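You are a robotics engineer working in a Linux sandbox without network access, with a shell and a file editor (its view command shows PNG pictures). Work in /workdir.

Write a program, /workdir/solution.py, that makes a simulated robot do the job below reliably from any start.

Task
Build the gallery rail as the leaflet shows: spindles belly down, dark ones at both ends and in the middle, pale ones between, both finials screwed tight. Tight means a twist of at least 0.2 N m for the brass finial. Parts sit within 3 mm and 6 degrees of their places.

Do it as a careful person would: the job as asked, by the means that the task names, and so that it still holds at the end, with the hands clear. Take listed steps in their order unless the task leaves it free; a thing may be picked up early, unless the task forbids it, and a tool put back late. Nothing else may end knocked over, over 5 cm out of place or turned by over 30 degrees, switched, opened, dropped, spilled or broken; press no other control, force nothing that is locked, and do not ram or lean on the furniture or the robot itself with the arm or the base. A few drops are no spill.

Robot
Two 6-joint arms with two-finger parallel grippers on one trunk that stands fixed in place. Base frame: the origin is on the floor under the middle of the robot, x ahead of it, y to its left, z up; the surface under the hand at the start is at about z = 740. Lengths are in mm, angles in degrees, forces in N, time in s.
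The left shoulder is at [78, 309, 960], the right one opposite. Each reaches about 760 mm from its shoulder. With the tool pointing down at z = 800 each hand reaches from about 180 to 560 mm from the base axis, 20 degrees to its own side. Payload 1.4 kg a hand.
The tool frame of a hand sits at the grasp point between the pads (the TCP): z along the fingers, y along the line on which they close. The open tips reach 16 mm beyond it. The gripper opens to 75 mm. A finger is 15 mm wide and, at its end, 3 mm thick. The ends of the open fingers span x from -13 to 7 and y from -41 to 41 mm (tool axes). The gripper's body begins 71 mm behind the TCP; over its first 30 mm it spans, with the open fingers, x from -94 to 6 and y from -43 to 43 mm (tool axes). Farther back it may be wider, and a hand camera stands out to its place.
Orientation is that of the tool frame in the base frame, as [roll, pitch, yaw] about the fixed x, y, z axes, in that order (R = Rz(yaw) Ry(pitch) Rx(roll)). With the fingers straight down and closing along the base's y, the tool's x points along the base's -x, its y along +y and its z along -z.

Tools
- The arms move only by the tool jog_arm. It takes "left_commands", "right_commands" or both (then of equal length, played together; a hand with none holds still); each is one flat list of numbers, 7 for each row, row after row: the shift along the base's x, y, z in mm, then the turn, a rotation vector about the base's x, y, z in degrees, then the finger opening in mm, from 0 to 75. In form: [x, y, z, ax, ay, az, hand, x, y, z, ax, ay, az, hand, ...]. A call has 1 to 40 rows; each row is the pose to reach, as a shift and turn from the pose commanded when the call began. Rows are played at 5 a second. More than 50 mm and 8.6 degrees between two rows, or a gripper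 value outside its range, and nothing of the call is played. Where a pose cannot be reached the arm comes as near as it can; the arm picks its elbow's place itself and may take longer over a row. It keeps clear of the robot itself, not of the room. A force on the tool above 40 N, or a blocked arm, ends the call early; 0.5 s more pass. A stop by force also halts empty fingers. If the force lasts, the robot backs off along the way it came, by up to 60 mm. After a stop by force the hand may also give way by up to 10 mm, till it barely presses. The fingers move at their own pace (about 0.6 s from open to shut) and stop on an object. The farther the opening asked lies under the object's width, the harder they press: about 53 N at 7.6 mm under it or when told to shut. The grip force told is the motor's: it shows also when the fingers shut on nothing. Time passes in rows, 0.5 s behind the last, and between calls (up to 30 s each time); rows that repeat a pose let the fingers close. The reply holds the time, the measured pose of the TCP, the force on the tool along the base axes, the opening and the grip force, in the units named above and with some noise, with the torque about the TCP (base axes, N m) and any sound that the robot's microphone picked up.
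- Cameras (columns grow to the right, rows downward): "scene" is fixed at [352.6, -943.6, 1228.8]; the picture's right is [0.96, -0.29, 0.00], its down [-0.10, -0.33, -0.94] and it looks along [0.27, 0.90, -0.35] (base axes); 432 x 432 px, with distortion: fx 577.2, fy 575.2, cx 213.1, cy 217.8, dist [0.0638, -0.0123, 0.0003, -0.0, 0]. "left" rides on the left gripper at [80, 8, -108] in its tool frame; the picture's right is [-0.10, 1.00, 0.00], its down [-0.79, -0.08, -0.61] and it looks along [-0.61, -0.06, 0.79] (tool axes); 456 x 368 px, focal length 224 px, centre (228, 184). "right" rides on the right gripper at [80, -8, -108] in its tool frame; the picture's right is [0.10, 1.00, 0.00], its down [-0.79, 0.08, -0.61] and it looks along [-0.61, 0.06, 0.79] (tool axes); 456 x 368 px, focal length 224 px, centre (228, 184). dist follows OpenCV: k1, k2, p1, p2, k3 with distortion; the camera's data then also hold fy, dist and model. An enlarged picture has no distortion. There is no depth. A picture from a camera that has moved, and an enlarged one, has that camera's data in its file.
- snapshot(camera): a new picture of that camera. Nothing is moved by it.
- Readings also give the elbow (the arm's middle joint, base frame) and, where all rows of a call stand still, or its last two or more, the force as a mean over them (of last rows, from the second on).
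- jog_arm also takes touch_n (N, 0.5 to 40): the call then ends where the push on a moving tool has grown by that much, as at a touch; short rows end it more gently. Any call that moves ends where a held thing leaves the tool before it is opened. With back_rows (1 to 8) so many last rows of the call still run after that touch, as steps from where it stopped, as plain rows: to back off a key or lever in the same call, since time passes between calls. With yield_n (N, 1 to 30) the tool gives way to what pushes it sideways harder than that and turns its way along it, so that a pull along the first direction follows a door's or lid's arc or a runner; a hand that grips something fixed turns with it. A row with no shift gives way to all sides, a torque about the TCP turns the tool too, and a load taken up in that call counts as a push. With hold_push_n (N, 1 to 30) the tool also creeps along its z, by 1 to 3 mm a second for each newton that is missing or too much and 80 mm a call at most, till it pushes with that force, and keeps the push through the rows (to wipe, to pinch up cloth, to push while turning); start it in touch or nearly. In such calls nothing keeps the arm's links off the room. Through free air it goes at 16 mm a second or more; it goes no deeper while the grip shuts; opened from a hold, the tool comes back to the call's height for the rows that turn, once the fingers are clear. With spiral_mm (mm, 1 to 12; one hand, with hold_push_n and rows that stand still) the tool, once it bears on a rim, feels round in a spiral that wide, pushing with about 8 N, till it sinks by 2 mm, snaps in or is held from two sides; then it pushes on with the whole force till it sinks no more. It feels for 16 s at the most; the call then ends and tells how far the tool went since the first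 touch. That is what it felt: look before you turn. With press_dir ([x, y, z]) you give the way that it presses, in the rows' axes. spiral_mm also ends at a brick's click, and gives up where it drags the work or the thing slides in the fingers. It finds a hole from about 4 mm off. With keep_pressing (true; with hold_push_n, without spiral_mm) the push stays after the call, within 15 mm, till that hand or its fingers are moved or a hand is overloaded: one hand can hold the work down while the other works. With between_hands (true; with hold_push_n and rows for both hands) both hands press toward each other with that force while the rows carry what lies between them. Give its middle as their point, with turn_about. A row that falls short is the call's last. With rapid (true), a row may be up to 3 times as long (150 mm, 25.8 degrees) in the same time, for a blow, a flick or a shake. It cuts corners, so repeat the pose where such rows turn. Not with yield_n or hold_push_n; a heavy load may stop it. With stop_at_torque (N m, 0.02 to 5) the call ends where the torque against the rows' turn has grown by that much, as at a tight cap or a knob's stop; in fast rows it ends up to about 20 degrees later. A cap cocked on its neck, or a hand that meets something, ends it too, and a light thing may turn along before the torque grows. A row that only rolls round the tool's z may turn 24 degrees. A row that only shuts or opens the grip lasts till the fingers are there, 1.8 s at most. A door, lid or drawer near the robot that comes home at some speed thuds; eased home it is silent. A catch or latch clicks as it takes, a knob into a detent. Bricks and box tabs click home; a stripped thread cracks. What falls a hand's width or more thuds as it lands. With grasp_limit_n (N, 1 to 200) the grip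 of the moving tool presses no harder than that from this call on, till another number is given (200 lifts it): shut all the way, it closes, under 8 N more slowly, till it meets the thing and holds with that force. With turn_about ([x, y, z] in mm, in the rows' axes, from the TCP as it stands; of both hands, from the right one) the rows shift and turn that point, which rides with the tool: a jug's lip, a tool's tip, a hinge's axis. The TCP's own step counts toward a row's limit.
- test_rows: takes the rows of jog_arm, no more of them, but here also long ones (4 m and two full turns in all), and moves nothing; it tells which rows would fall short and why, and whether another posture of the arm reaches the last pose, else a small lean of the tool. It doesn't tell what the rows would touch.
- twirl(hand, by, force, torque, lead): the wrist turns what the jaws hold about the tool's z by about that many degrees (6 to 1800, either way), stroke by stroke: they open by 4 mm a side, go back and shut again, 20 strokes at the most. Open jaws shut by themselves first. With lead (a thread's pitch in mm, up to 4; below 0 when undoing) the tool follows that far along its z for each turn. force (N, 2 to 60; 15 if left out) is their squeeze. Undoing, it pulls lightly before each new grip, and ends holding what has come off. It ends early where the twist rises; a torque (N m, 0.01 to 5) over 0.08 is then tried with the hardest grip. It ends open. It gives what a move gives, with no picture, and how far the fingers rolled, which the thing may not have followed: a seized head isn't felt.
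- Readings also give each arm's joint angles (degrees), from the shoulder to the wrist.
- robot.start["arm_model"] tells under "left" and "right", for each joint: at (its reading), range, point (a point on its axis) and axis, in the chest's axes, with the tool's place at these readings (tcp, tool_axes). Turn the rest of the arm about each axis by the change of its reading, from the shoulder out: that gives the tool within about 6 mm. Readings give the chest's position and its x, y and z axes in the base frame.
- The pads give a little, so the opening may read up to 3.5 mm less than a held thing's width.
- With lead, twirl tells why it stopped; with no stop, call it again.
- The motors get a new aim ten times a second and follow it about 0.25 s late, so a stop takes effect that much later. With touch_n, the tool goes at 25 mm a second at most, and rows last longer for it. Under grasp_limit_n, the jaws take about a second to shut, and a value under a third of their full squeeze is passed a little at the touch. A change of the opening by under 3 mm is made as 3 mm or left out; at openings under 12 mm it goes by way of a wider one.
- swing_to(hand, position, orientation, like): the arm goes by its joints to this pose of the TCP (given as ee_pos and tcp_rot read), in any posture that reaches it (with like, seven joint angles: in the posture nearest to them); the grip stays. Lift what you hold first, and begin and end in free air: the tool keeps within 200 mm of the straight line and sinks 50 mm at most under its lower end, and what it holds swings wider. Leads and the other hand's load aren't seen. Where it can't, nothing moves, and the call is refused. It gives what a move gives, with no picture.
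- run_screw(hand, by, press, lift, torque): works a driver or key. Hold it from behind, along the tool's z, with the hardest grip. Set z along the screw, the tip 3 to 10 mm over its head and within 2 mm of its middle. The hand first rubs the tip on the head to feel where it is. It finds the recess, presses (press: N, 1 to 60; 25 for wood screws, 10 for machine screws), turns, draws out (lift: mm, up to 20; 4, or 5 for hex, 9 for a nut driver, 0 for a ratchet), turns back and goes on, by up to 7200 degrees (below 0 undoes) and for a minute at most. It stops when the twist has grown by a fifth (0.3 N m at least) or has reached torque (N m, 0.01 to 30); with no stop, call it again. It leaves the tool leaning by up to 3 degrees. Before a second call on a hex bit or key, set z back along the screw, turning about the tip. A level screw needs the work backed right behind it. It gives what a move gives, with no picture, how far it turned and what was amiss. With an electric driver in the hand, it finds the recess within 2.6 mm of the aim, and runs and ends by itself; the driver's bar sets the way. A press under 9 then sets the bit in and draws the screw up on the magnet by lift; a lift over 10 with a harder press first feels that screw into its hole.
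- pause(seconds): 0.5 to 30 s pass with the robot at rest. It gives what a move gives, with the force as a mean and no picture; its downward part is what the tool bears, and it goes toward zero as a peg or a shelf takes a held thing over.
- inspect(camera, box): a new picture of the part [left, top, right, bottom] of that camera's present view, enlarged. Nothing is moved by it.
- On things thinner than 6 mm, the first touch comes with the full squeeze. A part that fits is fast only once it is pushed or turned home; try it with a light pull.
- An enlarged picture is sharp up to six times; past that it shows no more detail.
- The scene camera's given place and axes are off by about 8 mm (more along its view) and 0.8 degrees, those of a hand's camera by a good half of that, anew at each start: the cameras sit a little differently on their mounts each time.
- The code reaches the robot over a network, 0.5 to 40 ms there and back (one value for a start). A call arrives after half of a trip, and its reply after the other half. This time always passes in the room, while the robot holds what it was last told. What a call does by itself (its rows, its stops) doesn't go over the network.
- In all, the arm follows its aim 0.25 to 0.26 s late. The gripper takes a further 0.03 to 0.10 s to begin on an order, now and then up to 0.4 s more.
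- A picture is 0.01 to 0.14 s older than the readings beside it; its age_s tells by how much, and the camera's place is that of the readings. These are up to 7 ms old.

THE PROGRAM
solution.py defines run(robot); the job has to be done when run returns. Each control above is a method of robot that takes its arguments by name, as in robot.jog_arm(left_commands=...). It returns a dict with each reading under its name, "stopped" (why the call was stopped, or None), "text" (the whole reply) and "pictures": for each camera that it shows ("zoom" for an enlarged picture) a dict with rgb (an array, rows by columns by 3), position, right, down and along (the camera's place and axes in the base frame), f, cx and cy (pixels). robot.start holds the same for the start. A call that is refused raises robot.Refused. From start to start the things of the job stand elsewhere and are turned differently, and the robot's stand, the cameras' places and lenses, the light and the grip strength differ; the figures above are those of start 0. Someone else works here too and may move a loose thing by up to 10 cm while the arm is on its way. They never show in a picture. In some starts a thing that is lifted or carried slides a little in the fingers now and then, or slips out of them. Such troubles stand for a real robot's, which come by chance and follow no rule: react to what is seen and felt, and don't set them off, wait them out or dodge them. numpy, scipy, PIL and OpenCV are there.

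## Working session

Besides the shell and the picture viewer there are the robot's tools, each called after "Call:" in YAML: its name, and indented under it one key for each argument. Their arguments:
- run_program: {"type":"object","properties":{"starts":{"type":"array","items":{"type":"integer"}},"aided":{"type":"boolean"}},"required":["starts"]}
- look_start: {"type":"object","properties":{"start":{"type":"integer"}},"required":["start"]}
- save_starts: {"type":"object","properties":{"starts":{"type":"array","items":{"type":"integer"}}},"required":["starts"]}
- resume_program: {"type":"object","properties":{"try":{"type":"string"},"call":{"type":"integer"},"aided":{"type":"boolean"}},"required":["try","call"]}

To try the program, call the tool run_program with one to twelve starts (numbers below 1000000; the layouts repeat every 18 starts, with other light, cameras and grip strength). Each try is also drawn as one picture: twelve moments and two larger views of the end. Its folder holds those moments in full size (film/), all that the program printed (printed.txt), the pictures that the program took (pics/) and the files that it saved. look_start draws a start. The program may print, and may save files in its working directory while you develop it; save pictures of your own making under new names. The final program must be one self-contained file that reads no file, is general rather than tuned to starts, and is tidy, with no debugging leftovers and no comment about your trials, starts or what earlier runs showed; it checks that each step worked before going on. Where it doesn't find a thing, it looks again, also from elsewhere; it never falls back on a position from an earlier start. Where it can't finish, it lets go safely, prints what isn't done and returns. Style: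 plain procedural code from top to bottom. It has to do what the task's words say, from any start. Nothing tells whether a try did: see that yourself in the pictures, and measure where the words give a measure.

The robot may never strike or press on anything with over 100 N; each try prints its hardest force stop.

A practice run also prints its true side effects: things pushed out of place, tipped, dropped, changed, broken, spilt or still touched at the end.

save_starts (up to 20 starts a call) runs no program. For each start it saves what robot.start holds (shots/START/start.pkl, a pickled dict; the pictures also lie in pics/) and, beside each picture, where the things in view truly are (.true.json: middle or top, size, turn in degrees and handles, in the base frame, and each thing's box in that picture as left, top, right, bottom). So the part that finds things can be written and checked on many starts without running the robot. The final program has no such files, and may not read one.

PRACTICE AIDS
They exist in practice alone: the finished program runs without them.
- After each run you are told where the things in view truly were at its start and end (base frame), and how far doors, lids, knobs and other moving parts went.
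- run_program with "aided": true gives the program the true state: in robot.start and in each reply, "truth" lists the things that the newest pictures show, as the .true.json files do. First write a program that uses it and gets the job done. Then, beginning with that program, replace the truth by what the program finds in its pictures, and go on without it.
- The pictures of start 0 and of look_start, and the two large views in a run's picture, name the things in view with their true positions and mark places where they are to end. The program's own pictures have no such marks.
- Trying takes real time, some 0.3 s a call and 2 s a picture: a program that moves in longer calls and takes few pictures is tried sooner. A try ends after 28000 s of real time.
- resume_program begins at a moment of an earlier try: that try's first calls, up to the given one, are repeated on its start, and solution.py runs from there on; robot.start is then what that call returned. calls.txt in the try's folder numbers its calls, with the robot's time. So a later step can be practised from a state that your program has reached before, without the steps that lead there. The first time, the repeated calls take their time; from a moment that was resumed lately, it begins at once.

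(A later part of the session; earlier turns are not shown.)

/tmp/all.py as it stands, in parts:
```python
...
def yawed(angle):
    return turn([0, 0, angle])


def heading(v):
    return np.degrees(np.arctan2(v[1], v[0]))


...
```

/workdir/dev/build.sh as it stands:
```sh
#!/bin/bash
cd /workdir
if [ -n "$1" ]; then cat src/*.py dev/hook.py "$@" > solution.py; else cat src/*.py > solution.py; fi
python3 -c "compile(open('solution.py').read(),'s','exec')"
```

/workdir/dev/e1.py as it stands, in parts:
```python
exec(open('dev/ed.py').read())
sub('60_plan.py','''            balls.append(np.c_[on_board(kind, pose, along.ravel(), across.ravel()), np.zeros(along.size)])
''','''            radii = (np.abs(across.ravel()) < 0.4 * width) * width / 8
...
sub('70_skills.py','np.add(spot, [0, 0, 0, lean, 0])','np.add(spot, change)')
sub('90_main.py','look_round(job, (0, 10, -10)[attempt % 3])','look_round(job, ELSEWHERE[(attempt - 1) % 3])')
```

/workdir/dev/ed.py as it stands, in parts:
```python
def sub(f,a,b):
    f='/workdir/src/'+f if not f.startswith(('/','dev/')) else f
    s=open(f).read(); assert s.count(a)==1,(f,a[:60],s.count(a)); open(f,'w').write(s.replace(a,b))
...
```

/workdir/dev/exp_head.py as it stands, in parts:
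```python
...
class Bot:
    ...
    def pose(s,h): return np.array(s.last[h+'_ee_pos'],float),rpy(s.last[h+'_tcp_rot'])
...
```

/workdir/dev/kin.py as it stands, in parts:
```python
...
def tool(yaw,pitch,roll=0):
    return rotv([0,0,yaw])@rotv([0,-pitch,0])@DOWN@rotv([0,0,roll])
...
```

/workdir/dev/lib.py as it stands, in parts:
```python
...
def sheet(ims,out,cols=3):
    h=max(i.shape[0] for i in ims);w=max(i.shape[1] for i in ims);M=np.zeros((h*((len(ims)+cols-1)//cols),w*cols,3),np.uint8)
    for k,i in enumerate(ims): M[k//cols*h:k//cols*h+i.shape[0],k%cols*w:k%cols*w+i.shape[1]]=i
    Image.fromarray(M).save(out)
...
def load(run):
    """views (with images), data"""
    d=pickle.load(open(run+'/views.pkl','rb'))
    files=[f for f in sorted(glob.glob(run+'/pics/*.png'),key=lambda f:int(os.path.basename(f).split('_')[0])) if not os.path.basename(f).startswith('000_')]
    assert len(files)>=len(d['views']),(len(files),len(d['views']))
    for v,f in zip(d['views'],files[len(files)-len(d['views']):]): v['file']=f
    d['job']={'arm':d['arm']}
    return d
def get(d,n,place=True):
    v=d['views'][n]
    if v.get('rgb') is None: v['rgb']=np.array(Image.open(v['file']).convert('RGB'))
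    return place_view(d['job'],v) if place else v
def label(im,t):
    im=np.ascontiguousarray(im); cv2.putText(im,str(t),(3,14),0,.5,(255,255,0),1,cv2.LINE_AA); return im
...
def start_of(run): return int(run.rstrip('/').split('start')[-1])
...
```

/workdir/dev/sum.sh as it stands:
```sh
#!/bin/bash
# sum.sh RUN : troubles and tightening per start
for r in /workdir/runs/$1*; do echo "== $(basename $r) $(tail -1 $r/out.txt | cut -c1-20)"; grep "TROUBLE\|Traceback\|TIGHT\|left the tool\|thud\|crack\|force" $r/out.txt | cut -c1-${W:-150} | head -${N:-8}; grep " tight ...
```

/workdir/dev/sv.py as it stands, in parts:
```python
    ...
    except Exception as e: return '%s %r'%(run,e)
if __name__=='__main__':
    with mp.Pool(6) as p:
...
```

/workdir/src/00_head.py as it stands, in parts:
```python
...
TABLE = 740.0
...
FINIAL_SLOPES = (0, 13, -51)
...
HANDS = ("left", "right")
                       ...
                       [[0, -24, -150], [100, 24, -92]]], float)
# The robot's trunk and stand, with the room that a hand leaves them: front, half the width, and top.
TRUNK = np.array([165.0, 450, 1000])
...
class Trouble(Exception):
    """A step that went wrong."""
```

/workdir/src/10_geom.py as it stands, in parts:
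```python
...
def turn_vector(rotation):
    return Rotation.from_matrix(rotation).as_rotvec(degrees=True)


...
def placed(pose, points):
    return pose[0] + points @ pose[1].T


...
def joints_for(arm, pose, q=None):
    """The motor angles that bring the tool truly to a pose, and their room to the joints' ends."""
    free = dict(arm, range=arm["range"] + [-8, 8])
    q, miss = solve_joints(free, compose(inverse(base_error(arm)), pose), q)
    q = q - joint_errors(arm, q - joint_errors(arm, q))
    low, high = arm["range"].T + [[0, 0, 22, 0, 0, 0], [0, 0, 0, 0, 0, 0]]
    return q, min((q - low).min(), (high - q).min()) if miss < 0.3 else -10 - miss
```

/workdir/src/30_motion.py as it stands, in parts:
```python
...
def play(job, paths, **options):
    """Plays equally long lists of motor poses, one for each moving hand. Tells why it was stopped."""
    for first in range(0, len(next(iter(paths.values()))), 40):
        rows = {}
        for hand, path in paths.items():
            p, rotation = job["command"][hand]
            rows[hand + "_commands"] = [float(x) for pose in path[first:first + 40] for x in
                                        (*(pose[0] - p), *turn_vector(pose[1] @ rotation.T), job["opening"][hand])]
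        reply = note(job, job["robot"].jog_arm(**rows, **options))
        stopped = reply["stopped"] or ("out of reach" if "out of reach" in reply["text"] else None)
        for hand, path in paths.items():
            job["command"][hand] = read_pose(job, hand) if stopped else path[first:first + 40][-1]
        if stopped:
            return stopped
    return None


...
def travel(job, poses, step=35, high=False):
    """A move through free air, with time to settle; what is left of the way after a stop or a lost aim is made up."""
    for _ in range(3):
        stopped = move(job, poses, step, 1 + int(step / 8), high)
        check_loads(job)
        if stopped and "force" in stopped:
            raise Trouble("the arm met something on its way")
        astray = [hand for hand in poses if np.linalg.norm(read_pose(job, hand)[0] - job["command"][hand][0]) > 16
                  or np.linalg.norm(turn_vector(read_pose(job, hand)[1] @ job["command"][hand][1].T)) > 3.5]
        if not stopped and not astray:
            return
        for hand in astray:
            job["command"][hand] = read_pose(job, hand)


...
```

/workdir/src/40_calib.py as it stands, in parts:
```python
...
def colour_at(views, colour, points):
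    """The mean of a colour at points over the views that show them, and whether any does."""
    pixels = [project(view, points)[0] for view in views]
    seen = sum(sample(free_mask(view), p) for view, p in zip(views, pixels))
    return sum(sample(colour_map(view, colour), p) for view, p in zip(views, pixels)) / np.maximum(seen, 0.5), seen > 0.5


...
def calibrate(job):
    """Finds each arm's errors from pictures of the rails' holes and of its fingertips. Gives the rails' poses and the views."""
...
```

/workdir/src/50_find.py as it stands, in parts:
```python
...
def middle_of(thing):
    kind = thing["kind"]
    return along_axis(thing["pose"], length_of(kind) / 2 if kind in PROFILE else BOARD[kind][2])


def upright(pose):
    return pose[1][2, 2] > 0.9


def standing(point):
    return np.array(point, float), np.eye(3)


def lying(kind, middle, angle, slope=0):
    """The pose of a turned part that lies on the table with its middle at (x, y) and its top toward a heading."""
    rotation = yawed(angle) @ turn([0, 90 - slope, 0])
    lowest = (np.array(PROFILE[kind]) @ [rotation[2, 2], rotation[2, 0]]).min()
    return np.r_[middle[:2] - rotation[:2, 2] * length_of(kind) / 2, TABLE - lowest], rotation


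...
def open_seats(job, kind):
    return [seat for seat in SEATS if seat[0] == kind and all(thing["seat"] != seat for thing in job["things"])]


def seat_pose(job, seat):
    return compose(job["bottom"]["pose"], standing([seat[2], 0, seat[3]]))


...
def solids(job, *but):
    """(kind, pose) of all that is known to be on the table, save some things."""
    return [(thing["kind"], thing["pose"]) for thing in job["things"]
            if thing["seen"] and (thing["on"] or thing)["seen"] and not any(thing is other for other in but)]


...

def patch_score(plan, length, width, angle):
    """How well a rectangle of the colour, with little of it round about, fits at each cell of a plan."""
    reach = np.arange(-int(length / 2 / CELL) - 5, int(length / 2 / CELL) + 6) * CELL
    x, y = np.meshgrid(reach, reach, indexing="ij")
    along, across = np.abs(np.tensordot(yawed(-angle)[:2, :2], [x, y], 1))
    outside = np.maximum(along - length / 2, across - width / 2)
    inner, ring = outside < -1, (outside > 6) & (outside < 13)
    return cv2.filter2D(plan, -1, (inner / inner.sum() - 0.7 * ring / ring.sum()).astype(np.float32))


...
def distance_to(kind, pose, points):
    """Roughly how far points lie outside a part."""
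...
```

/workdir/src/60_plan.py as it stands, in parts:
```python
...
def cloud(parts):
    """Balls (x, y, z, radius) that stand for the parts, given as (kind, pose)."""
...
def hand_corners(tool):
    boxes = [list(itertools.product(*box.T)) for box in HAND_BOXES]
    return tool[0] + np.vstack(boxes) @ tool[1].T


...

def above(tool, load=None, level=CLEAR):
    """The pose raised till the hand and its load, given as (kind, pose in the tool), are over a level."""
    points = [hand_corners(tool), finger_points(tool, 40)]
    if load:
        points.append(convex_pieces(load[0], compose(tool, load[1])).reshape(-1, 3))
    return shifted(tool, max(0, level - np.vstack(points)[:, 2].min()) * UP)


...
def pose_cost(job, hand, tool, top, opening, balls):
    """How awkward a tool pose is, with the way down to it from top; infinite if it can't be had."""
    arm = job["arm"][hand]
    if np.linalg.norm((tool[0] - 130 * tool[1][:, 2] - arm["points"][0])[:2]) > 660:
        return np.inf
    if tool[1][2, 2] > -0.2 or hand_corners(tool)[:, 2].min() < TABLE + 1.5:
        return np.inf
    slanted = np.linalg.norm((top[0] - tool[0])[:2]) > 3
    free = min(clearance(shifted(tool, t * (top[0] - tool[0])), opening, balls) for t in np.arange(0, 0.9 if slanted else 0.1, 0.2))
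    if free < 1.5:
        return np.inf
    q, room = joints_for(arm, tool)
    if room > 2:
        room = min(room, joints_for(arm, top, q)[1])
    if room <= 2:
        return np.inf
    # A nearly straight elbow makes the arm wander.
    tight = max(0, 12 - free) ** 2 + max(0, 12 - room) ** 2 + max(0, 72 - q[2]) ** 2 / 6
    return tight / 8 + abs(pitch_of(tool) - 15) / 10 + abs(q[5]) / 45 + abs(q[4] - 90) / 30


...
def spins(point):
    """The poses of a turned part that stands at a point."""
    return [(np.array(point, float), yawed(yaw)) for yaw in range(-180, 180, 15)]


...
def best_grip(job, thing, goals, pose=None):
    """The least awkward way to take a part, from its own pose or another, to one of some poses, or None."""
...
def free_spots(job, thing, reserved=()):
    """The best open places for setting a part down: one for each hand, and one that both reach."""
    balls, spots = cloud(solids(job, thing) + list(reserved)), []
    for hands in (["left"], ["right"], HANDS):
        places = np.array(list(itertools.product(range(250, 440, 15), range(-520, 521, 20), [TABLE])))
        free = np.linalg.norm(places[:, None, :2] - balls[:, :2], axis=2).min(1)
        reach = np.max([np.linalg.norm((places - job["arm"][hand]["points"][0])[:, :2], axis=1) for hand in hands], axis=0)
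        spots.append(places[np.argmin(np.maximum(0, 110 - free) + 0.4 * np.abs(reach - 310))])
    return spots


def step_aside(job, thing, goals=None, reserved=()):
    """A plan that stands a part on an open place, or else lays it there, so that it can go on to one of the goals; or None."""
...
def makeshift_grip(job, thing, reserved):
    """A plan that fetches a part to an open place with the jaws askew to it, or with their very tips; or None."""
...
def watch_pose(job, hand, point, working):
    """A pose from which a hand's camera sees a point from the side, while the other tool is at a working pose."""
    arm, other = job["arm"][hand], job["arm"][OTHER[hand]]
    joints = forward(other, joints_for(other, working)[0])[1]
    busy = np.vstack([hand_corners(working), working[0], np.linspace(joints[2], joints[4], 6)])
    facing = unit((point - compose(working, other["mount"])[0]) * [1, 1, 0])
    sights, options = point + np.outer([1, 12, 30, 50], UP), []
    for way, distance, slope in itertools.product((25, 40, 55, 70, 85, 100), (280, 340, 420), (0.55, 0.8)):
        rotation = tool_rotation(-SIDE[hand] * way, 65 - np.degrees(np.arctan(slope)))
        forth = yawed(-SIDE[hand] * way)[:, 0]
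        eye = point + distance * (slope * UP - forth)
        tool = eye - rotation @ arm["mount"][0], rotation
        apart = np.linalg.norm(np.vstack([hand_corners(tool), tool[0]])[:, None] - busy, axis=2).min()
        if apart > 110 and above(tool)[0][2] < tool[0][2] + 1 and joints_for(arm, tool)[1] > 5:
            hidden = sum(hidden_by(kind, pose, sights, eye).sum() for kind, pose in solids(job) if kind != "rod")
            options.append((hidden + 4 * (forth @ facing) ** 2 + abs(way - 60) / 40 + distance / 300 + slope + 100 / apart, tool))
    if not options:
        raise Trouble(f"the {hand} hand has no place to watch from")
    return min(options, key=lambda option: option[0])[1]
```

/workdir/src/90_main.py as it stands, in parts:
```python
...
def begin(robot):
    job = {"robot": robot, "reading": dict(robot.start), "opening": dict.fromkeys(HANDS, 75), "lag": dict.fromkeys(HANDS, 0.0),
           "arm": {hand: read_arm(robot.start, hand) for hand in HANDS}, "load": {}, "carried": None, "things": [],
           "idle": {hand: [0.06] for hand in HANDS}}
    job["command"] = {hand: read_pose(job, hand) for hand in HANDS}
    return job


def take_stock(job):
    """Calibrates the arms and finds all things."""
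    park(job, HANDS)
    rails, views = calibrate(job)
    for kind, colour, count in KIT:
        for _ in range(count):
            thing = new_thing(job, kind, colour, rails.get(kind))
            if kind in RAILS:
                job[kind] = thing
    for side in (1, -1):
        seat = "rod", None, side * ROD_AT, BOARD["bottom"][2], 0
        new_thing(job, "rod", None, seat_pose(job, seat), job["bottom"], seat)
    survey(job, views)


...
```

```bash
cd /workdir; cat > /tmp/e.py <<'EOF'
exec(open('dev/ed.py').read())
sub('10_geom.py','[[0, 0, 22, 0, 0, 0], [0, 0, 0, 0, 0, 0]]','[[0, 0, 32, 0, 0, 0], [0, 0, 0, 0, 0, 0]]')
sub('30_motion.py','''        if stopped:
            return stopped
    return None
''','''        if stopped and ("passed its limit" in stopped or "blocked" in stopped):
            job["barred"] += [path[-1] for path in paths.values()]
            raise Trouble("the arm met something on its way")
        if stopped:
            return stopped
    return None
''')
sub('30_motion.py','''        if stopped and "force" in stopped:
            raise Trouble("the arm met something on its way")
''','')
sub('50_find.py','''def patch_score(''','''def table_sides(views):
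    """The y at which the table's grey ends, on the right and on the left."""
    reach, sides = np.arange(480, 800, 4.0), []
    for side in (-1, 1):
        warm, shown = colour_at(views, "wood", np.array([[(x, side * y, TABLE) for x in range(220, 800, 20)] for y in reach]))
        beyond = (warm * shown).sum(1) > 0.6 * shown.sum(1)
        sides.append(side * reach[np.r_[beyond[:-1], True].argmax()])
    return sides


def patch_score(''')
sub('60_plan.py','''def above(''','''def side_room(job, tool):
    """How far the hand and its wrist keep from a wall or a sill that may stand just beyond the table's sides."""
    spread = np.r_[hand_corners(tool)[:, 1], placed(tool, WRIST)[1] + [-50, 50]]
    return 20 + min(spread.min() - job["sides"][0], job["sides"][1] - spread.max())


def is_barred(job, tool):
    """Whether a hand has met something on its way to such a pose."""
    return any(np.linalg.norm((tool[0] - p)[:2]) < 50 and np.linalg.norm(turn_vector(tool[1] @ rotation.T)) < 20
               for p, rotation in job["barred"])


def above(''')
sub('60_plan.py','''    if tool[1][2, 2] > -0.2 or hand_corners(tool)[:, 2].min() < TABLE + 1.5:
''','''    if tool[1][2, 2] > -0.2 or hand_corners(tool)[:, 2].min() < TABLE + 1.5 or is_barred(job, tool):
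''')
sub('60_plan.py','''    if free < 1.5:
''','''    free = min(free, side_room(job, tool), side_room(job, top))
    if free < 1.5:
''')
sub('60_plan.py','''    balls, spots = cloud(solids(job, thing) + list(reserved)), []
    for hands in (["left"], ["right"], HANDS):
        places = np.array(list(itertools.product(range(250, 440, 15), range(-520, 521, 20), [TABLE])))
        free = np.linalg.norm(places[:, None, :2] - balls[:, :2], axis=2).min(1)
''','''    balls, spots = cloud(solids(job, thing) + list(reserved)), []
    across = [y for y in range(-520, 521, 20) if job["sides"][0] + 130 < y < job["sides"][1] - 130]
    places = np.array(list(itertools.product(range(250, 440, 15), across, [TABLE])))
    free = np.linalg.norm(places[:, None, :2] - balls[:, :2], axis=2).min(1)
    for hands in (["left"], ["right"], HANDS):
''')
sub('60_plan.py','''        if apart > 110 and above(tool)[0][2] < tool[0][2] + 1 and joints_for(arm, tool)[1] > 5:
''','''        if apart > 110 and side_room(job, tool) > 0 and above(tool)[0][2] < tool[0][2] + 1 and joints_for(arm, tool)[1] > 5:
''')
sub('00_head.py','''# The robot's trunk''','''WRIST = np.array([-44.0, 0, -240])
# The robot's trunk''')
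sub('90_main.py','''"idle": {hand: [0.06] for hand in HANDS}}''','''"idle": {hand: [0.06] for hand in HANDS}, "barred": []}''')
sub('90_main.py','''    rails, views = calibrate(job)
''','''    rails, views = calibrate(job)
    job["sides"] = table_sides(views)
''')
EOF
python3 /tmp/e.py; cat > /tmp/q.py <<'EOF'
exec(open('dev/lib.py').read())
out=[]
for run in sorted(glob.glob('runs/047*')+glob.glob('runs/05[034]*')+glob.glob('runs/041*')):
    try: d=load(run)
    except Exception: continue
    vs=[get(d,n) for n in range(60) if 440<d['views'][n]['f']<460]
    t=time.time(); s=table_sides(vs); out.append((start_of(run)%18,run[5:],s,round(time.time()-t,1)))
for o in sorted(out): print(o[0],o[1],[int(x) for x in o[2]],end=' | ')
EOF
python3 /tmp/q.py; grep -h "   < jog_arm stopped" runs/05[03]*/out.txt | sed 's/.*stopped in row [0-9]* ([a-z ]*)://' | cut -c1-70 | sed 's/[0-9.]\+/N/g' | sort | uniq -c
```

```text
0 041_start72 [-656, 648] | 0 047_start72 [-656, 648] | 1 047_start73 [-656, 648] | 2 050_start92 [-756, 552] | 2 053_start110 [-756, 552] | 2 054_start20 [-756, 552] | 3 050_start93 [-756, 552] | 3 053_start111 [-760, 552] | 4 050_start94 [-760, 552] | 5 047_start77 [-604, 704] | 5 054_start5 [-604, 704] | 6 050_start96 [-652, 656] | 7 053_start115 [-708, 600] | 8 047_start80 [-652, 656] | 8 054_start8 [-652, 656] | 9 041_start63 [-704, 604] | 9 050_start99 [-700, 604] | 9 053_start117 [-704, 604] | 10 041_start64 [-560, 752] | 10 050_start100 [-560, 752] | 10 054_start64 [-560, 752] | 11 041_start65 [-656, 652] | 11 050_start101 [-656, 652] | 11 053_start119 [-656, 652] | 11 054_start29 [-656, 652] | 12 047_start84 [-604, 704] | 12 053_start120 [-604, 704] | 12 054_start30 [-604, 704] | 13 041_start67 [-648, 660] | 13 047_start67 [-648, 660] | 13 053_start121 [-648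, 660] | 14 041_start68 [-756, 552] | 14 050_start104 [-756, 552] | 15 047_start87 [-656, 652] | 16 047_start88 [-708, 600] | 16 053_start124 [-708, 600] | 17 041_start71 [-700, 608] |       1  the arm was blocked (hand on something outside); the commanded pose i
     27  the torque grew by the amount asked; the commanded pose is now the me
```

```bash
cd /workdir; nproc; cat > dev/cover.py <<'EOF'
exec(open('dev/lib.py').read())
import multiprocessing as mp, re, copy
SIDES={0:650,1:650,2:552,3:552,4:552,5:704,6:656,7:600,8:656,9:604,10:752,11:652,12:704,13:660,14:552,15:652,16:600,17:608}
def state(run):
    n=re.search(r'CHECKPOINT top (\d+)',open(run+'/out.txt').read()).group(1)
    job=pickle.load(open('%s/ck_%s.pkl'%(run,n),'rb')); s=SIDES[start_of(run)%18]; job['sides']=[s-1308,s]; job['barred']=[]
    return job
def one(a):
    run,seed=a; job=state(run); rng=np.random.default_rng(seed)
    fins=[t for t in job['things'] if t['kind']=='finial' and t['pose'] is not None]
    thing=max(fins,key=lambda t:t['pose'][0][1]) if seed%3 else min(fins,key=lambda t:t['pose'][0][1])
    side=np.sign(thing['pose'][0][1]); m=middle_of(thing)
    for _ in range(100):
        ang=rng.uniform(0,360); p=m+rng.uniform(60,100)*yawed(ang)[:,0]
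        pose=standing([*p[:2],TABLE]) if rng.random()<.4 else lying('finial',p,rng.uniform(0,360),FINIAL_SLOPES[int(rng.integers(0,2))])
        if min(distance_to(k,q,middle_of({'kind':'finial','pose':pose})) for k,q in solids(job,thing))>30: break
    thing['pose']=pose; seat=[s for s in open_seats(job,'finial') if s[2]*side>0][0]; goals=spins(seat_pose(job,seat)[0]); steps=[]
    for regrips in range(6):
        plan=best_grip(job,thing,goals)
        aside=None if plan and (regrips or plan['at goal']<9) else step_aside(job,thing,goals)
        if aside or not plan:
            k='aside' if aside else 'make'; aside=aside or makeshift_grip(job,thing,())
            if not aside: steps.append('FAIL'); break
            steps.append('%s%.0f'%(k,aside['cost'])); thing['pose']=aside['goal']
        else: steps.append('go%.0f'%plan['cost']); break
    else: steps.append('FAIL')
    return run[5:],seed,p[:2].round(),'up' if upright(pose) else round(heading(pose[1][:,2])),job['sides'],steps
runs=['runs/'+r for r in '053_start110 053_start111 050_start94 041_start68 053_start115 053_start124 053_start120 050_start100 047_start77 053_start119'.split()]
if __name__=='__main__':
    cv2.setNumThreads(1)
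    with mp.Pool(int(os.environ.get('P',4))) as pool: res=pool.map(one,[(r,s+100*i) for i,r in enumerate(runs) for s in range(int(sys.argv[1]))],1)
    for r in res:
        if 'FAIL' in r[-1] or len(r[-1])>2 or max(int(re.sub(r'\D','',s)) for s in r[-1])>30: print(*r)
    print(len(res),'cases',sum('FAIL' in r[-1] for r in res),'fail')
EOF
time OMP_NUM_THREADS=1 OPENBLAS_NUM_THREADS=1 timeout 560 python3 dev/cover.py 9
```

```text
2
053_start111 100 [672. 367.] -76 [-756, 552] ['make8', 'aside8', 'go11']
053_start111 101 [646. 315.] -147 [-756, 552] ['aside45', 'go1']
053_start111 104 [629. 394.] -95 [-756, 552] ['make6', 'aside6', 'go11']
053_start111 107 [644. 377.] 60 [-756, 552] ['make9', 'aside3', 'go11']
90 cases 0 fail
real	5m51.396s
user	11m25.861s
sys	0m0.941s
```

```bash
cd /workdir; dev/build.sh dev/full.py; cp -r src src_bak_055
```

```text
(no output)
```

Call:
run_program:
  starts: [126,127,128,130,131,132,136,140,141,143]

```text
start 126: the program ran to its end; ended at 1596 s after 1315 calls; force stops 0; side effects: none; picture: runs/055_start126/film.png
truly, at the start (base frame, mm): bottom rail middle [662.0, -15.0, 798.0], turned -96.0 degrees; top rail middle [555.0, 2.0, 747.0], turned -94.0 degrees; end post middle [400.0, 56.0, 775.0], turned 37.0 degrees; end post middle [445.0, -205.0, 775.0], turned 162.0 degrees; dark spindle middle [478.0, 302.0, 797.0], turned -88.0 degrees; pale spindle middle [522.0, 304.0, 797.0], turned -88.0 degrees; pale spindle middle [521.0, -308.0, 797.0], turned -89.0 degrees; dark spindle middle [477.0, -309.0, 797.0], turned -89.0 degrees; dark spindle middle [566.0, 306.0, 797.0], turned -88.0 degrees; pale spindle middle [433.0, -310.0, 797.0], turned -89.0 degrees; pale spindle middle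 [609.0, 307.0, 797.0], turned -88.0 degrees; dark spindle middle [565.0, -307.0, 797.0], turned -89.0 degrees; brass finial middle [551.0, 377.0, 753.0], turned 33.0 degrees; brass finial middle [696.0, -361.0, 757.0], turned -68.0 degrees; spindle block middle [544.0, 305.0, 751.0], turned -88.0 degrees; spindle block middle [499.0, -308.0, 751.0], turned -89.0 degrees
truly, at the end (base frame, mm): bottom rail middle [441.0, 10.0, 798.0], turned -91.0 degrees; top rail middle [441.0, 10.0, 837.0], turned -91.0 degrees; end post middle [445.0, 226.0, 795.0], turned 125.0 degrees; end post middle [437.0, -204.0, 795.0], turned 170.0 degrees; dark spindle middle [444.0, 177.0, 795.0], turned -104.0 degrees; pale spindle middle [443.0, 129.0, 795.0], turned -119.0 degrees; pale spindle middle [440.0, -62.0, 795.0], turned -60.0 degrees; dark spindle middle [438.0, -157.0, 795.0], turned -76.0 degrees; dark spindle middle [441.0, 34.0, 795.0], turned -134.0 degrees; pale spindle middle [439.0, -109.0, 795.0], turned -60.0 degrees; pale spindle middle [442.0, 82.0, 795.0], turned -119.0 degrees; brass finial middle [445.0, 225.0, 861.0], turned 5.0 degrees; brass finial middle [437.0, -205.0, 861.0], turned 131.0 degrees; spindle block middle [497.0, -309.0, 751.0], turned -89.0 degrees; spindle block middle [540.0, 305.0, 751.0], turned -88.0 degrees
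The gallery rail is built, and both finials are tight.

start 127: the program ran to its end; ended at 1540 s after 1242 calls; force stops 0; side effects: none; picture: runs/055_start127/film.png
truly, at the start (base frame, mm): bottom rail middle [528.0, 9.0, 798.0], turned -82.0 degrees; top rail middle [410.0, 25.0, 747.0], turned -95.0 degrees; end post middle [407.0, 294.0, 775.0], turned 152.0 degrees; end post middle [622.0, -198.0, 775.0], turned -121.0 degrees; dark spindle middle [526.0, 349.0, 797.0], turned -94.0 degrees; pale spindle middle [570.0, 346.0, 797.0], turned -94.0 degrees; pale spindle middle [482.0, -292.0, 797.0], turned -89.0 degrees; dark spindle middle [438.0, -293.0, 797.0], turned -89.0 degrees; dark spindle middle [614.0, 343.0, 797.0], turned -94.0 degrees; pale spindle middle [394.0, -294.0, 797.0], turned -89.0 degrees; pale spindle middle [658.0, 340.0, 797.0], turned -94.0 degrees; dark spindle middle [526.0, -292.0, 797.0], turned -89.0 degrees; brass finial middle [444.0, 372.0, 753.0], turned 116.0 degrees; brass finial middle [539.0, -417.0, 753.0], turned 56.0 degrees; spindle block middle [460.0, -293.0, 751.0], turned -89.0 degrees; spindle block middle [592.0, 345.0, 751.0], turned -94.0 degrees
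truly, at the end (base frame, mm): bottom rail middle [433.0, 20.0, 798.0], turned -90.0 degrees; top rail middle [433.0, 19.0, 837.0], turned -90.0 degrees; end post middle [430.0, 235.0, 795.0], turned 142.0 degrees; end post middle [434.0, -196.0, 795.0], turned -121.0 degrees; dark spindle middle [431.0, 187.0, 795.0], turned -109.0 degrees; pale spindle middle [432.0, 139.0, 795.0], turned -125.0 degrees; pale spindle middle [433.0, -52.0, 795.0], turned -58.0 degrees; dark spindle middle [434.0, -148.0, 795.0], turned -78.0 degrees; dark spindle middle [432.0, 43.0, 795.0], turned -124.0 degrees; pale spindle middle [434.0, -100.0, 795.0], turned -57.0 degrees; pale spindle middle [432.0, 91.0, 795.0], turned -124.0 degrees; dark spindle middle [433.0, -4.0, 795.0], turned -58.0 degrees; brass finial middle [431.0, 235.0, 861.0], turned 16.0 degrees; brass finial middle [434.0, -195.0, 861.0], turned 37.0 degrees; spindle block middle [458.0, -292.0, 751.0], turned -89.0 degrees; spindle block middle [591.0, 345.0, 751.0], turned -94.0 degrees
The gallery rail is built, and both finials are tight.

start 128: the program ran to its end; ended at 1447 s after 1193 calls; force stops 0; side effects: none; picture: runs/055_start128/film.png
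truly, at the start (base frame, mm): bottom rail middle [541.0, -82.0, 798.0], turned -89.0 degrees; top rail middle [440.0, -79.0, 747.0], turned -93.0 degrees; end post middle [621.0, 86.0, 775.0], turned 100.0 degrees; end post middle [736.0, -357.0, 775.0], turned 25.0 degrees; dark spindle middle [450.0, 232.0, 797.0], turned -88.0 degrees; pale spindle middle [494.0, 233.0, 797.0], turned -88.0 degrees; pale spindle middle [513.0, -399.0, 797.0], turned -98.0 degrees; dark spindle middle [470.0, -393.0, 797.0], turned -98.0 degrees; dark spindle middle [538.0, 235.0, 797.0], turned -88.0 degrees; pale spindle middle [426.0, -387.0, 797.0], turned -98.0 degrees; pale spindle middle [582.0, 237.0, 797.0], turned -88.0 degrees; dark spindle middle [557.0, -405.0, 797.0], turned -98.0 degrees; brass finial middle [362.0, 245.0, 757.0], turned -58.0 degrees; brass finial middle [355.0, -424.0, 753.0], turned 70.0 degrees; spindle block middle [516.0, 234.0, 751.0], turned -88.0 degrees; spindle block middle [491.0, -396.0, 751.0], turned -98.0 degrees
truly, at the end (base frame, mm): bottom rail middle [434.0, -69.0, 798.0], turned -90.0 degrees; top rail middle [434.0, -70.0, 837.0], turned -90.0 degrees; end post middle [434.0, -284.0, 795.0], turned 38.0 degrees; dark spindle middle [435.0, 98.0, 795.0], turned -103.0 degrees; pale spindle middle [435.0, 50.0, 795.0], turned -103.0 degrees; pale spindle middle [434.0, -141.0, 795.0], turned -51.0 degrees; dark spindle middle [434.0, -236.0, 795.0], turned -65.0 degrees; dark spindle middle [435.0, -45.0, 795.0], turned -119.0 degrees; pale spindle middle [434.0, -189.0, 795.0], turned -67.0 degrees; pale spindle middle [435.0, 2.0, 795.0], turned -118.0 degrees; dark spindle middle [435.0, -93.0, 795.0], turned -54.0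 degrees; brass finial middle [435.0, 146.0, 861.0], turned 130.0 degrees; brass finial middle [434.0, -284.0, 861.0], turned 8.0 degrees; spindle block middle [488.0, -396.0, 751.0], turned -98.0 degrees; spindle block middle [512.0, 234.0, 751.0], turned -88.0 degrees
The gallery rail is built, and both finials are tight.

start 130: the program ran to its end; ended at 1540 s after 1311 calls; force stops 0; side effects: none; picture: runs/055_start130/film.png
truly, at the start (base frame, mm): bottom rail middle [541.0, -85.0, 798.0], turned -82.0 degrees; top rail middle [412.0, -76.0, 747.0], turned -82.0 degrees; end post middle [561.0, 291.0, 775.0], turned 78.0 degrees; end post middle [341.0, -504.0, 775.0], turned -78.0 degrees; dark spindle middle [509.0, 199.0, 797.0], turned -86.0 degrees; pale spindle middle [552.0, 203.0, 797.0], turned -86.0 degrees; pale spindle middle [555.0, -402.0, 797.0], turned -91.0 degrees; dark spindle middle [511.0, -401.0, 797.0], turned -91.0 degrees; dark spindle middle [596.0, 206.0, 797.0], turned -86.0 degrees; pale spindle middle [467.0, -401.0, 797.0], turned -91.0 degrees; pale spindle middle [640.0, 209.0, 797.0], turned -86.0 degrees; dark spindle middle [599.0, -402.0, 797.0], turned -91.0 degrees; brass finial middle [478.0, 341.0, 757.0], turned -91.0 degrees; brass finial middle [511.0, -472.0, 757.0], turned -116.0 degrees; spindle block middle [574.0, 204.0, 751.0], turned -86.0 degrees; spindle block middle [533.0, -401.0, 751.0], turned -91.0 degrees
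truly, at the end (base frame, mm): bottom rail middle [455.0, -103.0, 798.0], turned -90.0 degrees; top rail middle [455.0, -103.0, 837.0], turned -90.0 degrees; end post middle [455.0, 113.0, 795.0], turned 38.0 degrees; end post middle [456.0, -318.0, 795.0], turned -49.0 degrees; dark spindle middle [455.0, 65.0, 795.0], turned -101.0 degrees; pale spindle middle [455.0, 17.0, 795.0], turned -123.0 degrees; pale spindle middle [456.0, -174.0, 795.0], turned -60.0 degrees; dark spindle middle [456.0, -270.0, 795.0], turned -80.0 degrees; dark spindle middle [455.0, -79.0, 795.0], turned -128.0 degrees; pale spindle middle [456.0, -222.0, 795.0], turned -58.0 degrees; pale spindle middle [455.0, -31.0, 795.0], turned -132.0 degrees; dark spindle middle [455.0, -126.0, 795.0], turned -46.0 degrees; brass finial middle [455.0, 112.0, 861.0], turned 104.0 degrees; brass finial middle [456.0, -318.0, 861.0], turned 100.0 degrees; spindle block middle [531.0, -401.0, 751.0], turned -90.0 degrees; spindle block middle [571.0, 205.0, 751.0], turned -86.0 degrees
The gallery rail is built, and both finials are tight.

start 131: the program ran to its end; ended at 1584 s after 1259 calls; force stops 0; side effects: none; picture: runs/055_start131/film.png
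truly, at the start (base frame, mm): bottom rail middle [636.0, 22.0, 798.0], turned -93.0 degrees; top rail middle [445.0, 35.0, 747.0], turned -83.0 degrees; end post middle [523.0, 159.0, 775.0], turned 108.0 degrees; end post middle [524.0, -44.0, 775.0], turned -75.0 degrees; dark spindle middle [448.0, 346.0, 797.0], turned -98.0 degrees; pale spindle middle [492.0, 341.0, 797.0], turned -98.0 degrees; pale spindle middle [549.0, -269.0, 797.0], turned -89.0 degrees; dark spindle middle [505.0, -270.0, 797.0], turned -89.0 degrees; dark spindle middle [536.0, 335.0, 797.0], turned -98.0 degrees; pale spindle middle [461.0, -272.0, 797.0], turned -89.0 degrees; pale spindle middle [579.0, 329.0, 797.0], turned -98.0 degrees; dark spindle middle [593.0, -268.0, 797.0], turned -89.0 degrees; brass finial middle [442.0, 410.0, 753.0], turned 179.0 degrees; brass finial middle [400.0, -296.0, 757.0], turned -62.0 degrees; spindle block middle [514.0, 338.0, 751.0], turned -98.0 degrees; spindle block middle [527.0, -270.0, 751.0], turned -89.0 degrees
truly, at the end (base frame, mm): bottom rail middle [436.0, 57.0, 798.0], turned -90.0 degrees; top rail middle [436.0, 57.0, 837.0], turned -90.0 degrees; end post middle [435.0, -158.0, 795.0], turned -21.0 degrees; end post middle [436.0, 272.0, 795.0], turned 35.0 degrees; dark spindle middle [436.0, 224.0, 795.0], turned -124.0 degrees; pale spindle middle [436.0, 177.0, 795.0], turned -124.0 degrees; pale spindle middle [435.0, -15.0, 795.0], turned -56.0 degrees; dark spindle middle [435.0, -110.0, 795.0], turned -56.0 degrees; pale spindle middle [435.0, -62.0, 795.0], turned -56.0 degrees; dark spindle middle [436.0, 33.0, 795.0], turned -52.0 degrees; brass finial middle [437.0, 272.0, 861.0], turned 24.0 degrees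; brass finial middle [435.0, -158.0, 861.0], turned 160.0 degrees; spindle block middle [510.0, 338.0, 751.0], turned -98.0 degrees; spindle block middle [525.0, -270.0, 751.0], turned -89.0 degrees
The gallery rail is built, and both finials are tight.

start 132: the program ran to its end; ended at 1545 s after 1262 calls; force stops 0; side effects: none; picture: runs/055_start132/film.png
truly, at the start (base frame, mm): bottom rail middle [552.0, -20.0, 798.0], turned -85.0 degrees; top rail middle [437.0, 10.0, 747.0], turned -100.0 degrees; end post middle [315.0, 289.0, 775.0], turned 29.0 degrees; end post middle [774.0, -261.0, 775.0], turned -41.0 degrees; dark spindle middle [467.0, 308.0, 797.0], turned -92.0 degrees; pale spindle middle [511.0, 307.0, 797.0], turned -92.0 degrees; pale spindle middle [535.0, -316.0, 797.0], turned -88.0 degrees; dark spindle middle [491.0, -317.0, 797.0], turned -88.0 degrees; dark spindle middle [555.0, 306.0, 797.0], turned -92.0 degrees; pale spindle middle [447.0, -319.0, 797.0], turned -88.0 degrees; pale spindle middle [599.0, 304.0, 797.0], turned -92.0 degrees; dark spindle middle [579.0, -314.0, 797.0], turned -88.0 degrees; brass finial middle [478.0, 390.0, 753.0], turned 48.0 degrees; brass finial middle [519.0, -445.0, 757.0], turned -61.0 degrees; spindle block middle [533.0, 306.0, 751.0], turned -92.0 degrees; spindle block middle [513.0, -317.0, 751.0], turned -88.0 degrees
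truly, at the end (base frame, mm): bottom rail middle [442.0, 6.0, 798.0], turned -90.0 degrees; top rail middle [442.0, 5.0, 837.0], turned -90.0 degrees; end post middle [443.0, 221.0, 795.0], turned 50.0 degrees; end post middle [442.0, -209.0, 795.0], turned -27.0 degrees; dark spindle middle [443.0, 173.0, 795.0], turned -106.0 degrees; pale spindle middle [443.0, 125.0, 795.0], turned -122.0 degrees; pale spindle middle [442.0, -66.0, 795.0], turned -58.0 degrees; dark spindle middle [442.0, -162.0, 795.0], turned -79.0 degrees; dark spindle middle [443.0, 29.0, 795.0], turned -122.0 degrees; pale spindle middle [442.0, -114.0, 795.0], turned -58.0 degrees; pale spindle middle [443.0, 77.0, 795.0], turned -123.0 degrees; dark spindle middle [442.0, -18.0, 795.0], turned -57.0 degrees; brass finial middle [443.0, 221.0, 861.0], turned 12.0 degrees; brass finial middle [442.0, -209.0, 861.0], turned 157.0 degrees; spindle block middle [510.0, -317.0, 751.0], turned -88.0 degrees; spindle block middle [531.0, 306.0, 751.0], turned -92.0 degrees
The gallery rail is built, and both finials are tight.

start 136: the program ran to its end; ended at 1512 s after 1229 calls; force stops 0; side effects: none; picture: runs/055_start136/film.png
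truly, at the start (base frame, mm): bottom rail middle [571.0, 119.0, 798.0], turned -95.0 degrees; top rail middle [417.0, 97.0, 747.0], turned -95.0 degrees; end post middle [658.0, 475.0, 775.0], turned -123.0 degrees; end post middle [602.0, -350.0, 775.0], turned -3.0 degrees; dark spindle middle [369.0, 415.0, 797.0], turned -87.0 degrees; pale spindle middle [413.0, 417.0, 797.0], turned -87.0 degrees; pale spindle middle [441.0, -211.0, 797.0], turned -82.0 degrees; dark spindle middle [398.0, -217.0, 797.0], turned -82.0 degrees; dark spindle middle [457.0, 419.0, 797.0], turned -87.0 degrees; pale spindle middle [354.0, -223.0, 797.0], turned -82.0 degrees; pale spindle middle [501.0, 422.0, 797.0], turned -87.0 degrees; dark spindle middle [485.0, -204.0, 797.0], turned -82.0 degrees; brass finial middle [492.0, 485.0, 753.0], turned 19.0 degrees; brass finial middle [450.0, -322.0, 757.0], turned -99.0 degrees; spindle block middle [435.0, 418.0, 751.0], turned -87.0 degrees; spindle block middle [420.0, -214.0, 751.0], turned -82.0 degrees
truly, at the end (base frame, mm): bottom rail middle [444.0, 97.0, 798.0], turned -91.0 degrees; top rail middle [444.0, 97.0, 837.0], turned -91.0 degrees; end post middle [448.0, 312.0, 795.0], turned -115.0 degrees; end post middle [441.0, -117.0, 795.0], turned 25.0 degrees; dark spindle middle [447.0, 264.0, 795.0], turned -103.0 degrees; pale spindle middle [446.0, 216.0, 795.0], turned -119.0 degrees; dark spindle middle [441.0, -70.0, 795.0], turned -69.0 degrees; dark spindle middle [445.0, 121.0, 795.0], turned -133.0 degrees; pale spindle middle [442.0, -22.0, 795.0], turned -68.0 degrees; pale spindle middle [446.0, 169.0, 795.0], turned -119.0 degrees; dark spindle middle [444.0, 73.0, 795.0], turned -54.0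 degrees; brass finial middle [448.0, 312.0, 861.0], turned 41.0 degrees; brass finial middle [441.0, -118.0, 861.0], turned 110.0 degrees; spindle block middle [434.0, 418.0, 751.0], turned -87.0 degrees; spindle block middle [416.0, -214.0, 751.0], turned -82.0 degrees
The gallery rail is built, and both finials are tight.

start 140: the program ran to its end; ended at 1496 s after 1210 calls; force stops 0; side effects: none; picture: runs/055_start140/film.png
truly, at the start (base frame, mm): bottom rail middle [567.0, -82.0, 798.0], turned -88.0 degrees; top rail middle [429.0, -81.0, 747.0], turned -85.0 degrees; end post middle [500.0, 103.0, 775.0], turned 178.0 degrees; end post middle [267.0, -395.0, 775.0], turned -167.0 degrees; dark spindle middle [440.0, 205.0, 797.0], turned -92.0 degrees; pale spindle middle [484.0, 203.0, 797.0], turned -92.0 degrees; pale spindle middle [590.0, -388.0, 797.0], turned -87.0 degrees; dark spindle middle [546.0, -390.0, 797.0], turned -87.0 degrees; dark spindle middle [528.0, 202.0, 797.0], turned -92.0 degrees; pale spindle middle [502.0, -392.0, 797.0], turned -87.0 degrees; pale spindle middle [572.0, 201.0, 797.0], turned -92.0 degrees; dark spindle middle [634.0, -386.0, 797.0], turned -87.0 degrees; brass finial middle [400.0, 311.0, 753.0], turned 95.0 degrees; brass finial middle [581.0, -525.0, 757.0], turned -52.0 degrees; spindle block middle [506.0, 203.0, 751.0], turned -92.0 degrees; spindle block middle [568.0, -389.0, 751.0], turned -87.0 degrees
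truly, at the end (base frame, mm): bottom rail middle [428.0, -107.0, 798.0], turned -91.0 degrees; top rail middle [428.0, -108.0, 837.0], turned -91.0 degrees; end post middle [432.0, 108.0, 795.0], turned 172.0 degrees; end post middle [425.0, -322.0, 795.0], turned -112.0 degrees; dark spindle middle [431.0, 60.0, 795.0], turned -107.0 degrees; pale spindle middle [431.0, 12.0, 795.0], turned -123.0 degrees; pale spindle middle [427.0, -179.0, 795.0], turned -60.0 degrees; dark spindle middle [425.0, -274.0, 795.0], turned -76.0 degrees; dark spindle middle [429.0, -83.0, 795.0], turned -123.0 degrees; pale spindle middle [426.0, -227.0, 795.0], turned -59.0 degrees; pale spindle middle [430.0, -36.0, 795.0], turned -123.0 degrees; dark spindle middle [428.0, -131.0, 795.0], turned -59.0 degrees; brass finial middle [432.0, 108.0, 861.0], turned -5.0 degrees; brass finial middle [424.0, -322.0, 861.0], turned 161.0 degrees; spindle block middle [565.0, -391.0, 751.0], turned -87.0 degrees; spindle block middle [502.0, 203.0, 751.0], turned -92.0 degrees
The gallery rail is built, and both finials are tight.

start 141: the program ran to its end; ended at 1432 s after 1162 calls; force stops 0; side effects: none; picture: runs/055_start141/film.png
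truly, at the start (base frame, mm): bottom rail middle [569.0, -10.0, 798.0], turned -94.0 degrees; top rail middle [475.0, -13.0, 747.0], turned -85.0 degrees; end post middle [661.0, 477.0, 775.0], turned 175.0 degrees; end post middle [737.0, -379.0, 775.0], turned -160.0 degrees; dark spindle middle [379.0, 285.0, 797.0], turned -76.0 degrees; pale spindle middle [422.0, 295.0, 797.0], turned -76.0 degrees; pale spindle middle [501.0, -322.0, 797.0], turned -97.0 degrees; dark spindle middle [457.0, -316.0, 797.0], turned -97.0 degrees; dark spindle middle [464.0, 306.0, 797.0], turned -76.0 degrees; pale spindle middle [413.0, -311.0, 797.0], turned -97.0 degrees; pale spindle middle [507.0, 317.0, 797.0], turned -76.0 degrees; dark spindle middle [544.0, -327.0, 797.0], turned -97.0 degrees; brass finial middle [520.0, 391.0, 757.0], turned -59.0 degrees; brass finial middle [518.0, -405.0, 757.0], turned -85.0 degrees; spindle block middle [443.0, 301.0, 751.0], turned -76.0 degrees; spindle block middle [479.0, -319.0, 751.0], turned -97.0 degrees
truly, at the end (base frame, mm): bottom rail middle [427.0, -12.0, 798.0], turned -90.0 degrees; top rail middle [428.0, -13.0, 837.0], turned -90.0 degrees; end post middle [428.0, 203.0, 795.0], turned 143.0 degrees; end post middle [428.0, -227.0, 795.0], turned -146.0 degrees; dark spindle middle [428.0, 155.0, 795.0], turned -91.0 degrees; pale spindle middle [428.0, 107.0, 795.0], turned -105.0 degrees; pale spindle middle [428.0, -84.0, 795.0], turned -67.0 degrees; dark spindle middle [427.0, -180.0, 795.0], turned -83.0 degrees; dark spindle middle [428.0, 11.0, 795.0], turned -122.0 degrees; pale spindle middle [427.0, -132.0, 795.0], turned -68.0 degrees; pale spindle middle [428.0, 59.0, 795.0], turned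 -106.0 degrees; dark spindle middle [428.0, -36.0, 795.0], turned -53.0 degrees; brass finial middle [428.0, 203.0, 861.0], turned 120.0 degrees; brass finial middle [427.0, -227.0, 861.0], turned 137.0 degrees; spindle block middle [442.0, 301.0, 751.0], turned -76.0 degrees; spindle block middle [478.0, -319.0, 751.0], turned -97.0 degrees
The gallery rail is built, and both finials are tight.

start 143: the program ran to its end; ended at 1595 s after 1292 calls; force stops 0; side effects: none; picture: runs/055_start143/film.png
truly, at the start (base frame, mm): bottom rail middle [552.0, -31.0, 798.0], turned -95.0 degrees; top rail middle [419.0, -43.0, 747.0], turned -88.0 degrees; end post middle [645.0, 76.0, 775.0], turned -135.0 degrees; end post middle [259.0, -303.0, 775.0], turned 174.0 degrees; dark spindle middle [401.0, 290.0, 797.0], turned -94.0 degrees; pale spindle middle [445.0, 287.0, 797.0], turned -94.0 degrees; pale spindle middle [538.0, -346.0, 797.0], turned -87.0 degrees; dark spindle middle [494.0, -348.0, 797.0], turned -87.0 degrees; dark spindle middle [489.0, 284.0, 797.0], turned -94.0 degrees; pale spindle middle [450.0, -350.0, 797.0], turned -87.0 degrees; pale spindle middle [533.0, 281.0, 797.0], turned -94.0 degrees; dark spindle middle [582.0, -344.0, 797.0], turned -87.0 degrees; brass finial middle [584.0, 383.0, 753.0], turned -80.0 degrees; brass finial middle [446.0, -428.0, 753.0], turned -64.0 degrees; spindle block middle [467.0, 286.0, 751.0], turned -94.0 degrees; spindle block middle [516.0, -347.0, 751.0], turned -87.0 degrees
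truly, at the end (base frame, mm): bottom rail middle [439.0, -8.0, 798.0], turned -91.0 degrees; top rail middle [439.0, -8.0, 837.0], turned -91.0 degrees; end post middle [445.0, 207.0, 795.0], turned -131.0 degrees; end post middle [433.0, -222.0, 795.0], turned -99.0 degrees; dark spindle middle [444.0, 159.0, 795.0], turned -110.0 degrees; pale spindle middle [442.0, 112.0, 795.0], turned -125.0 degrees; pale spindle middle [437.0, -79.0, 795.0], turned -58.0 degrees; dark spindle middle [435.0, -175.0, 795.0], turned -73.0 degrees; dark spindle middle [440.0, 16.0, 795.0], turned -125.0 degrees; pale spindle middle [436.0, -127.0, 795.0], turned -58.0 degrees; pale spindle middle [441.0, 64.0, 795.0], turned -125.0 degrees; dark spindle middle [438.0, -32.0, 795.0], turned -57.0 degrees; brass finial middle [445.0, 207.0, 861.0], turned 23.0 degrees; brass finial middle [433.0, -222.0, 861.0], turned 5.0 degrees; spindle block middle [466.0, 286.0, 751.0], turned -94.0 degrees; spindle block middle [515.0, -347.0, 751.0], turned -87.0 degrees
The gallery rail is built, and both finials are tight.
```

```bash
cd /workdir; dev/sum.sh 055 | grep -v TIGHT; cat > dev/gal.py <<'EOF'
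# the gallery as the program saw it after the top rail went on
exec(open('dev/lib.py').read())
ims=[]
for r in sys.argv[1:]:
    run=glob.glob('runs/%s*'%r)[0]
    fs=sorted(glob.glob(run+'/pics/*zoom.json'),key=lambda f:int(os.path.basename(f).split('_')[0]))
    vs=[]
    for f in fs:
        j=json.load(open(f)); j=j.get('camera',j) if isinstance(j.get('camera'),dict) else j
        vs.append((f,j))
    wide=[k for k,(f,j) in enumerate(vs) if 440<j['f']<460 and abs(j['position'][2]-1025)<22 and abs(j['position'][0]-205)<35 and k>60]
    quads=[k for k in wide if all(k+i in wide for i in range(4)) and vs[k][1]['position'][1]>vs[k+2][1]['position'][1]+200]
    k=quads[-1]; im=[np.array(Image.open(vs[k+i][0][:-4]+'png').convert('RGB')) for i in range(4)]
    pair=[np.hstack(im[:2])[::-1,::-1],np.hstack(im[2:])[::-1,::-1]]
    ims.append(label(cv2.resize(np.hstack([p[:260] for p in pair]),None,fx=.5,fy=.5,interpolation=cv2.INTER_AREA),r))
sheet(ims,'out/gal.png',2)
EOF
python3 dev/gal.py 055_start126 055_start128 055_start131 055_start136 053_start111 053_start115
```

```text
== 055_start126 [ 1591 c1313 v190]  
   tighten n=21: 0.38 0.38 0.31 0.37 0.36 0.41
   tighten n=22: 0.31 0.30 0.33 0.40 0.38 0.39
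== 055_start127 [ 1534 c1240 v186]  
   tighten n=21: 0.31 0.33 0.35 0.34 0.45 0.42
   tighten n=10: 0.31 0.35 0.36 0.37 0.39 0.40
== 055_start128 [ 1442 c1191 v184]  
   tighten n=7: 0.29 0.33 0.39 0.34 0.42 0.41
   tighten n=24: 0.34 0.33 0.36 0.33 0.39 0.42
== 055_start130 [ 1534 c1309 v194]  
   tighten n=20: 0.31 0.23 0.49 0.33 0.38 0.37
   tighten n=23: 0.32 0.31 0.35 0.42 0.36 0.44
== 055_start131 [ 1577 c1256 v188]  
   tighten n=25: 0.33 0.32 0.35 0.38 0.39 0.42
   tighten n=6: 0.20 0.47 0.30 0.34 0.34 0.36
== 055_start132 [ 1539 c1260 v186]  
   tighten n=19: 0.31 0.38 0.40 0.33 0.36 0.41
   tighten n=27: 0.34 0.35 0.35 0.40 0.35 0.38
== 055_start136 [ 1505 c1226 v184]  
   tighten n=21: 0.33 0.46 0.26 0.34 0.35 0.41
   tighten n=31: 0.32 0.33 0.34 0.35 0.41 0.39
== 055_start140 [ 1490 c1208 v184]  
   tighten n=24: 0.30 0.39 0.29 0.39 0.40 0.41
   tighten n=29: 0.29 0.33 0.34 0.40 0.40 0.41
== 055_start141 [ 1426 c1160 v182]  
   tighten n=5: 0.04 0.31 0.35 0.35 0.38 0.42
   tighten n=26: 0.33 0.38 0.33 0.37 0.38 0.39
== 055_start143 [ 1590 c1290 v188]  
   tighten n=22: 0.30 0.34 0.40 0.37 0.35 0.48
   tighten n=26: 0.28 0.36 0.35 0.34 0.39 0.45
```

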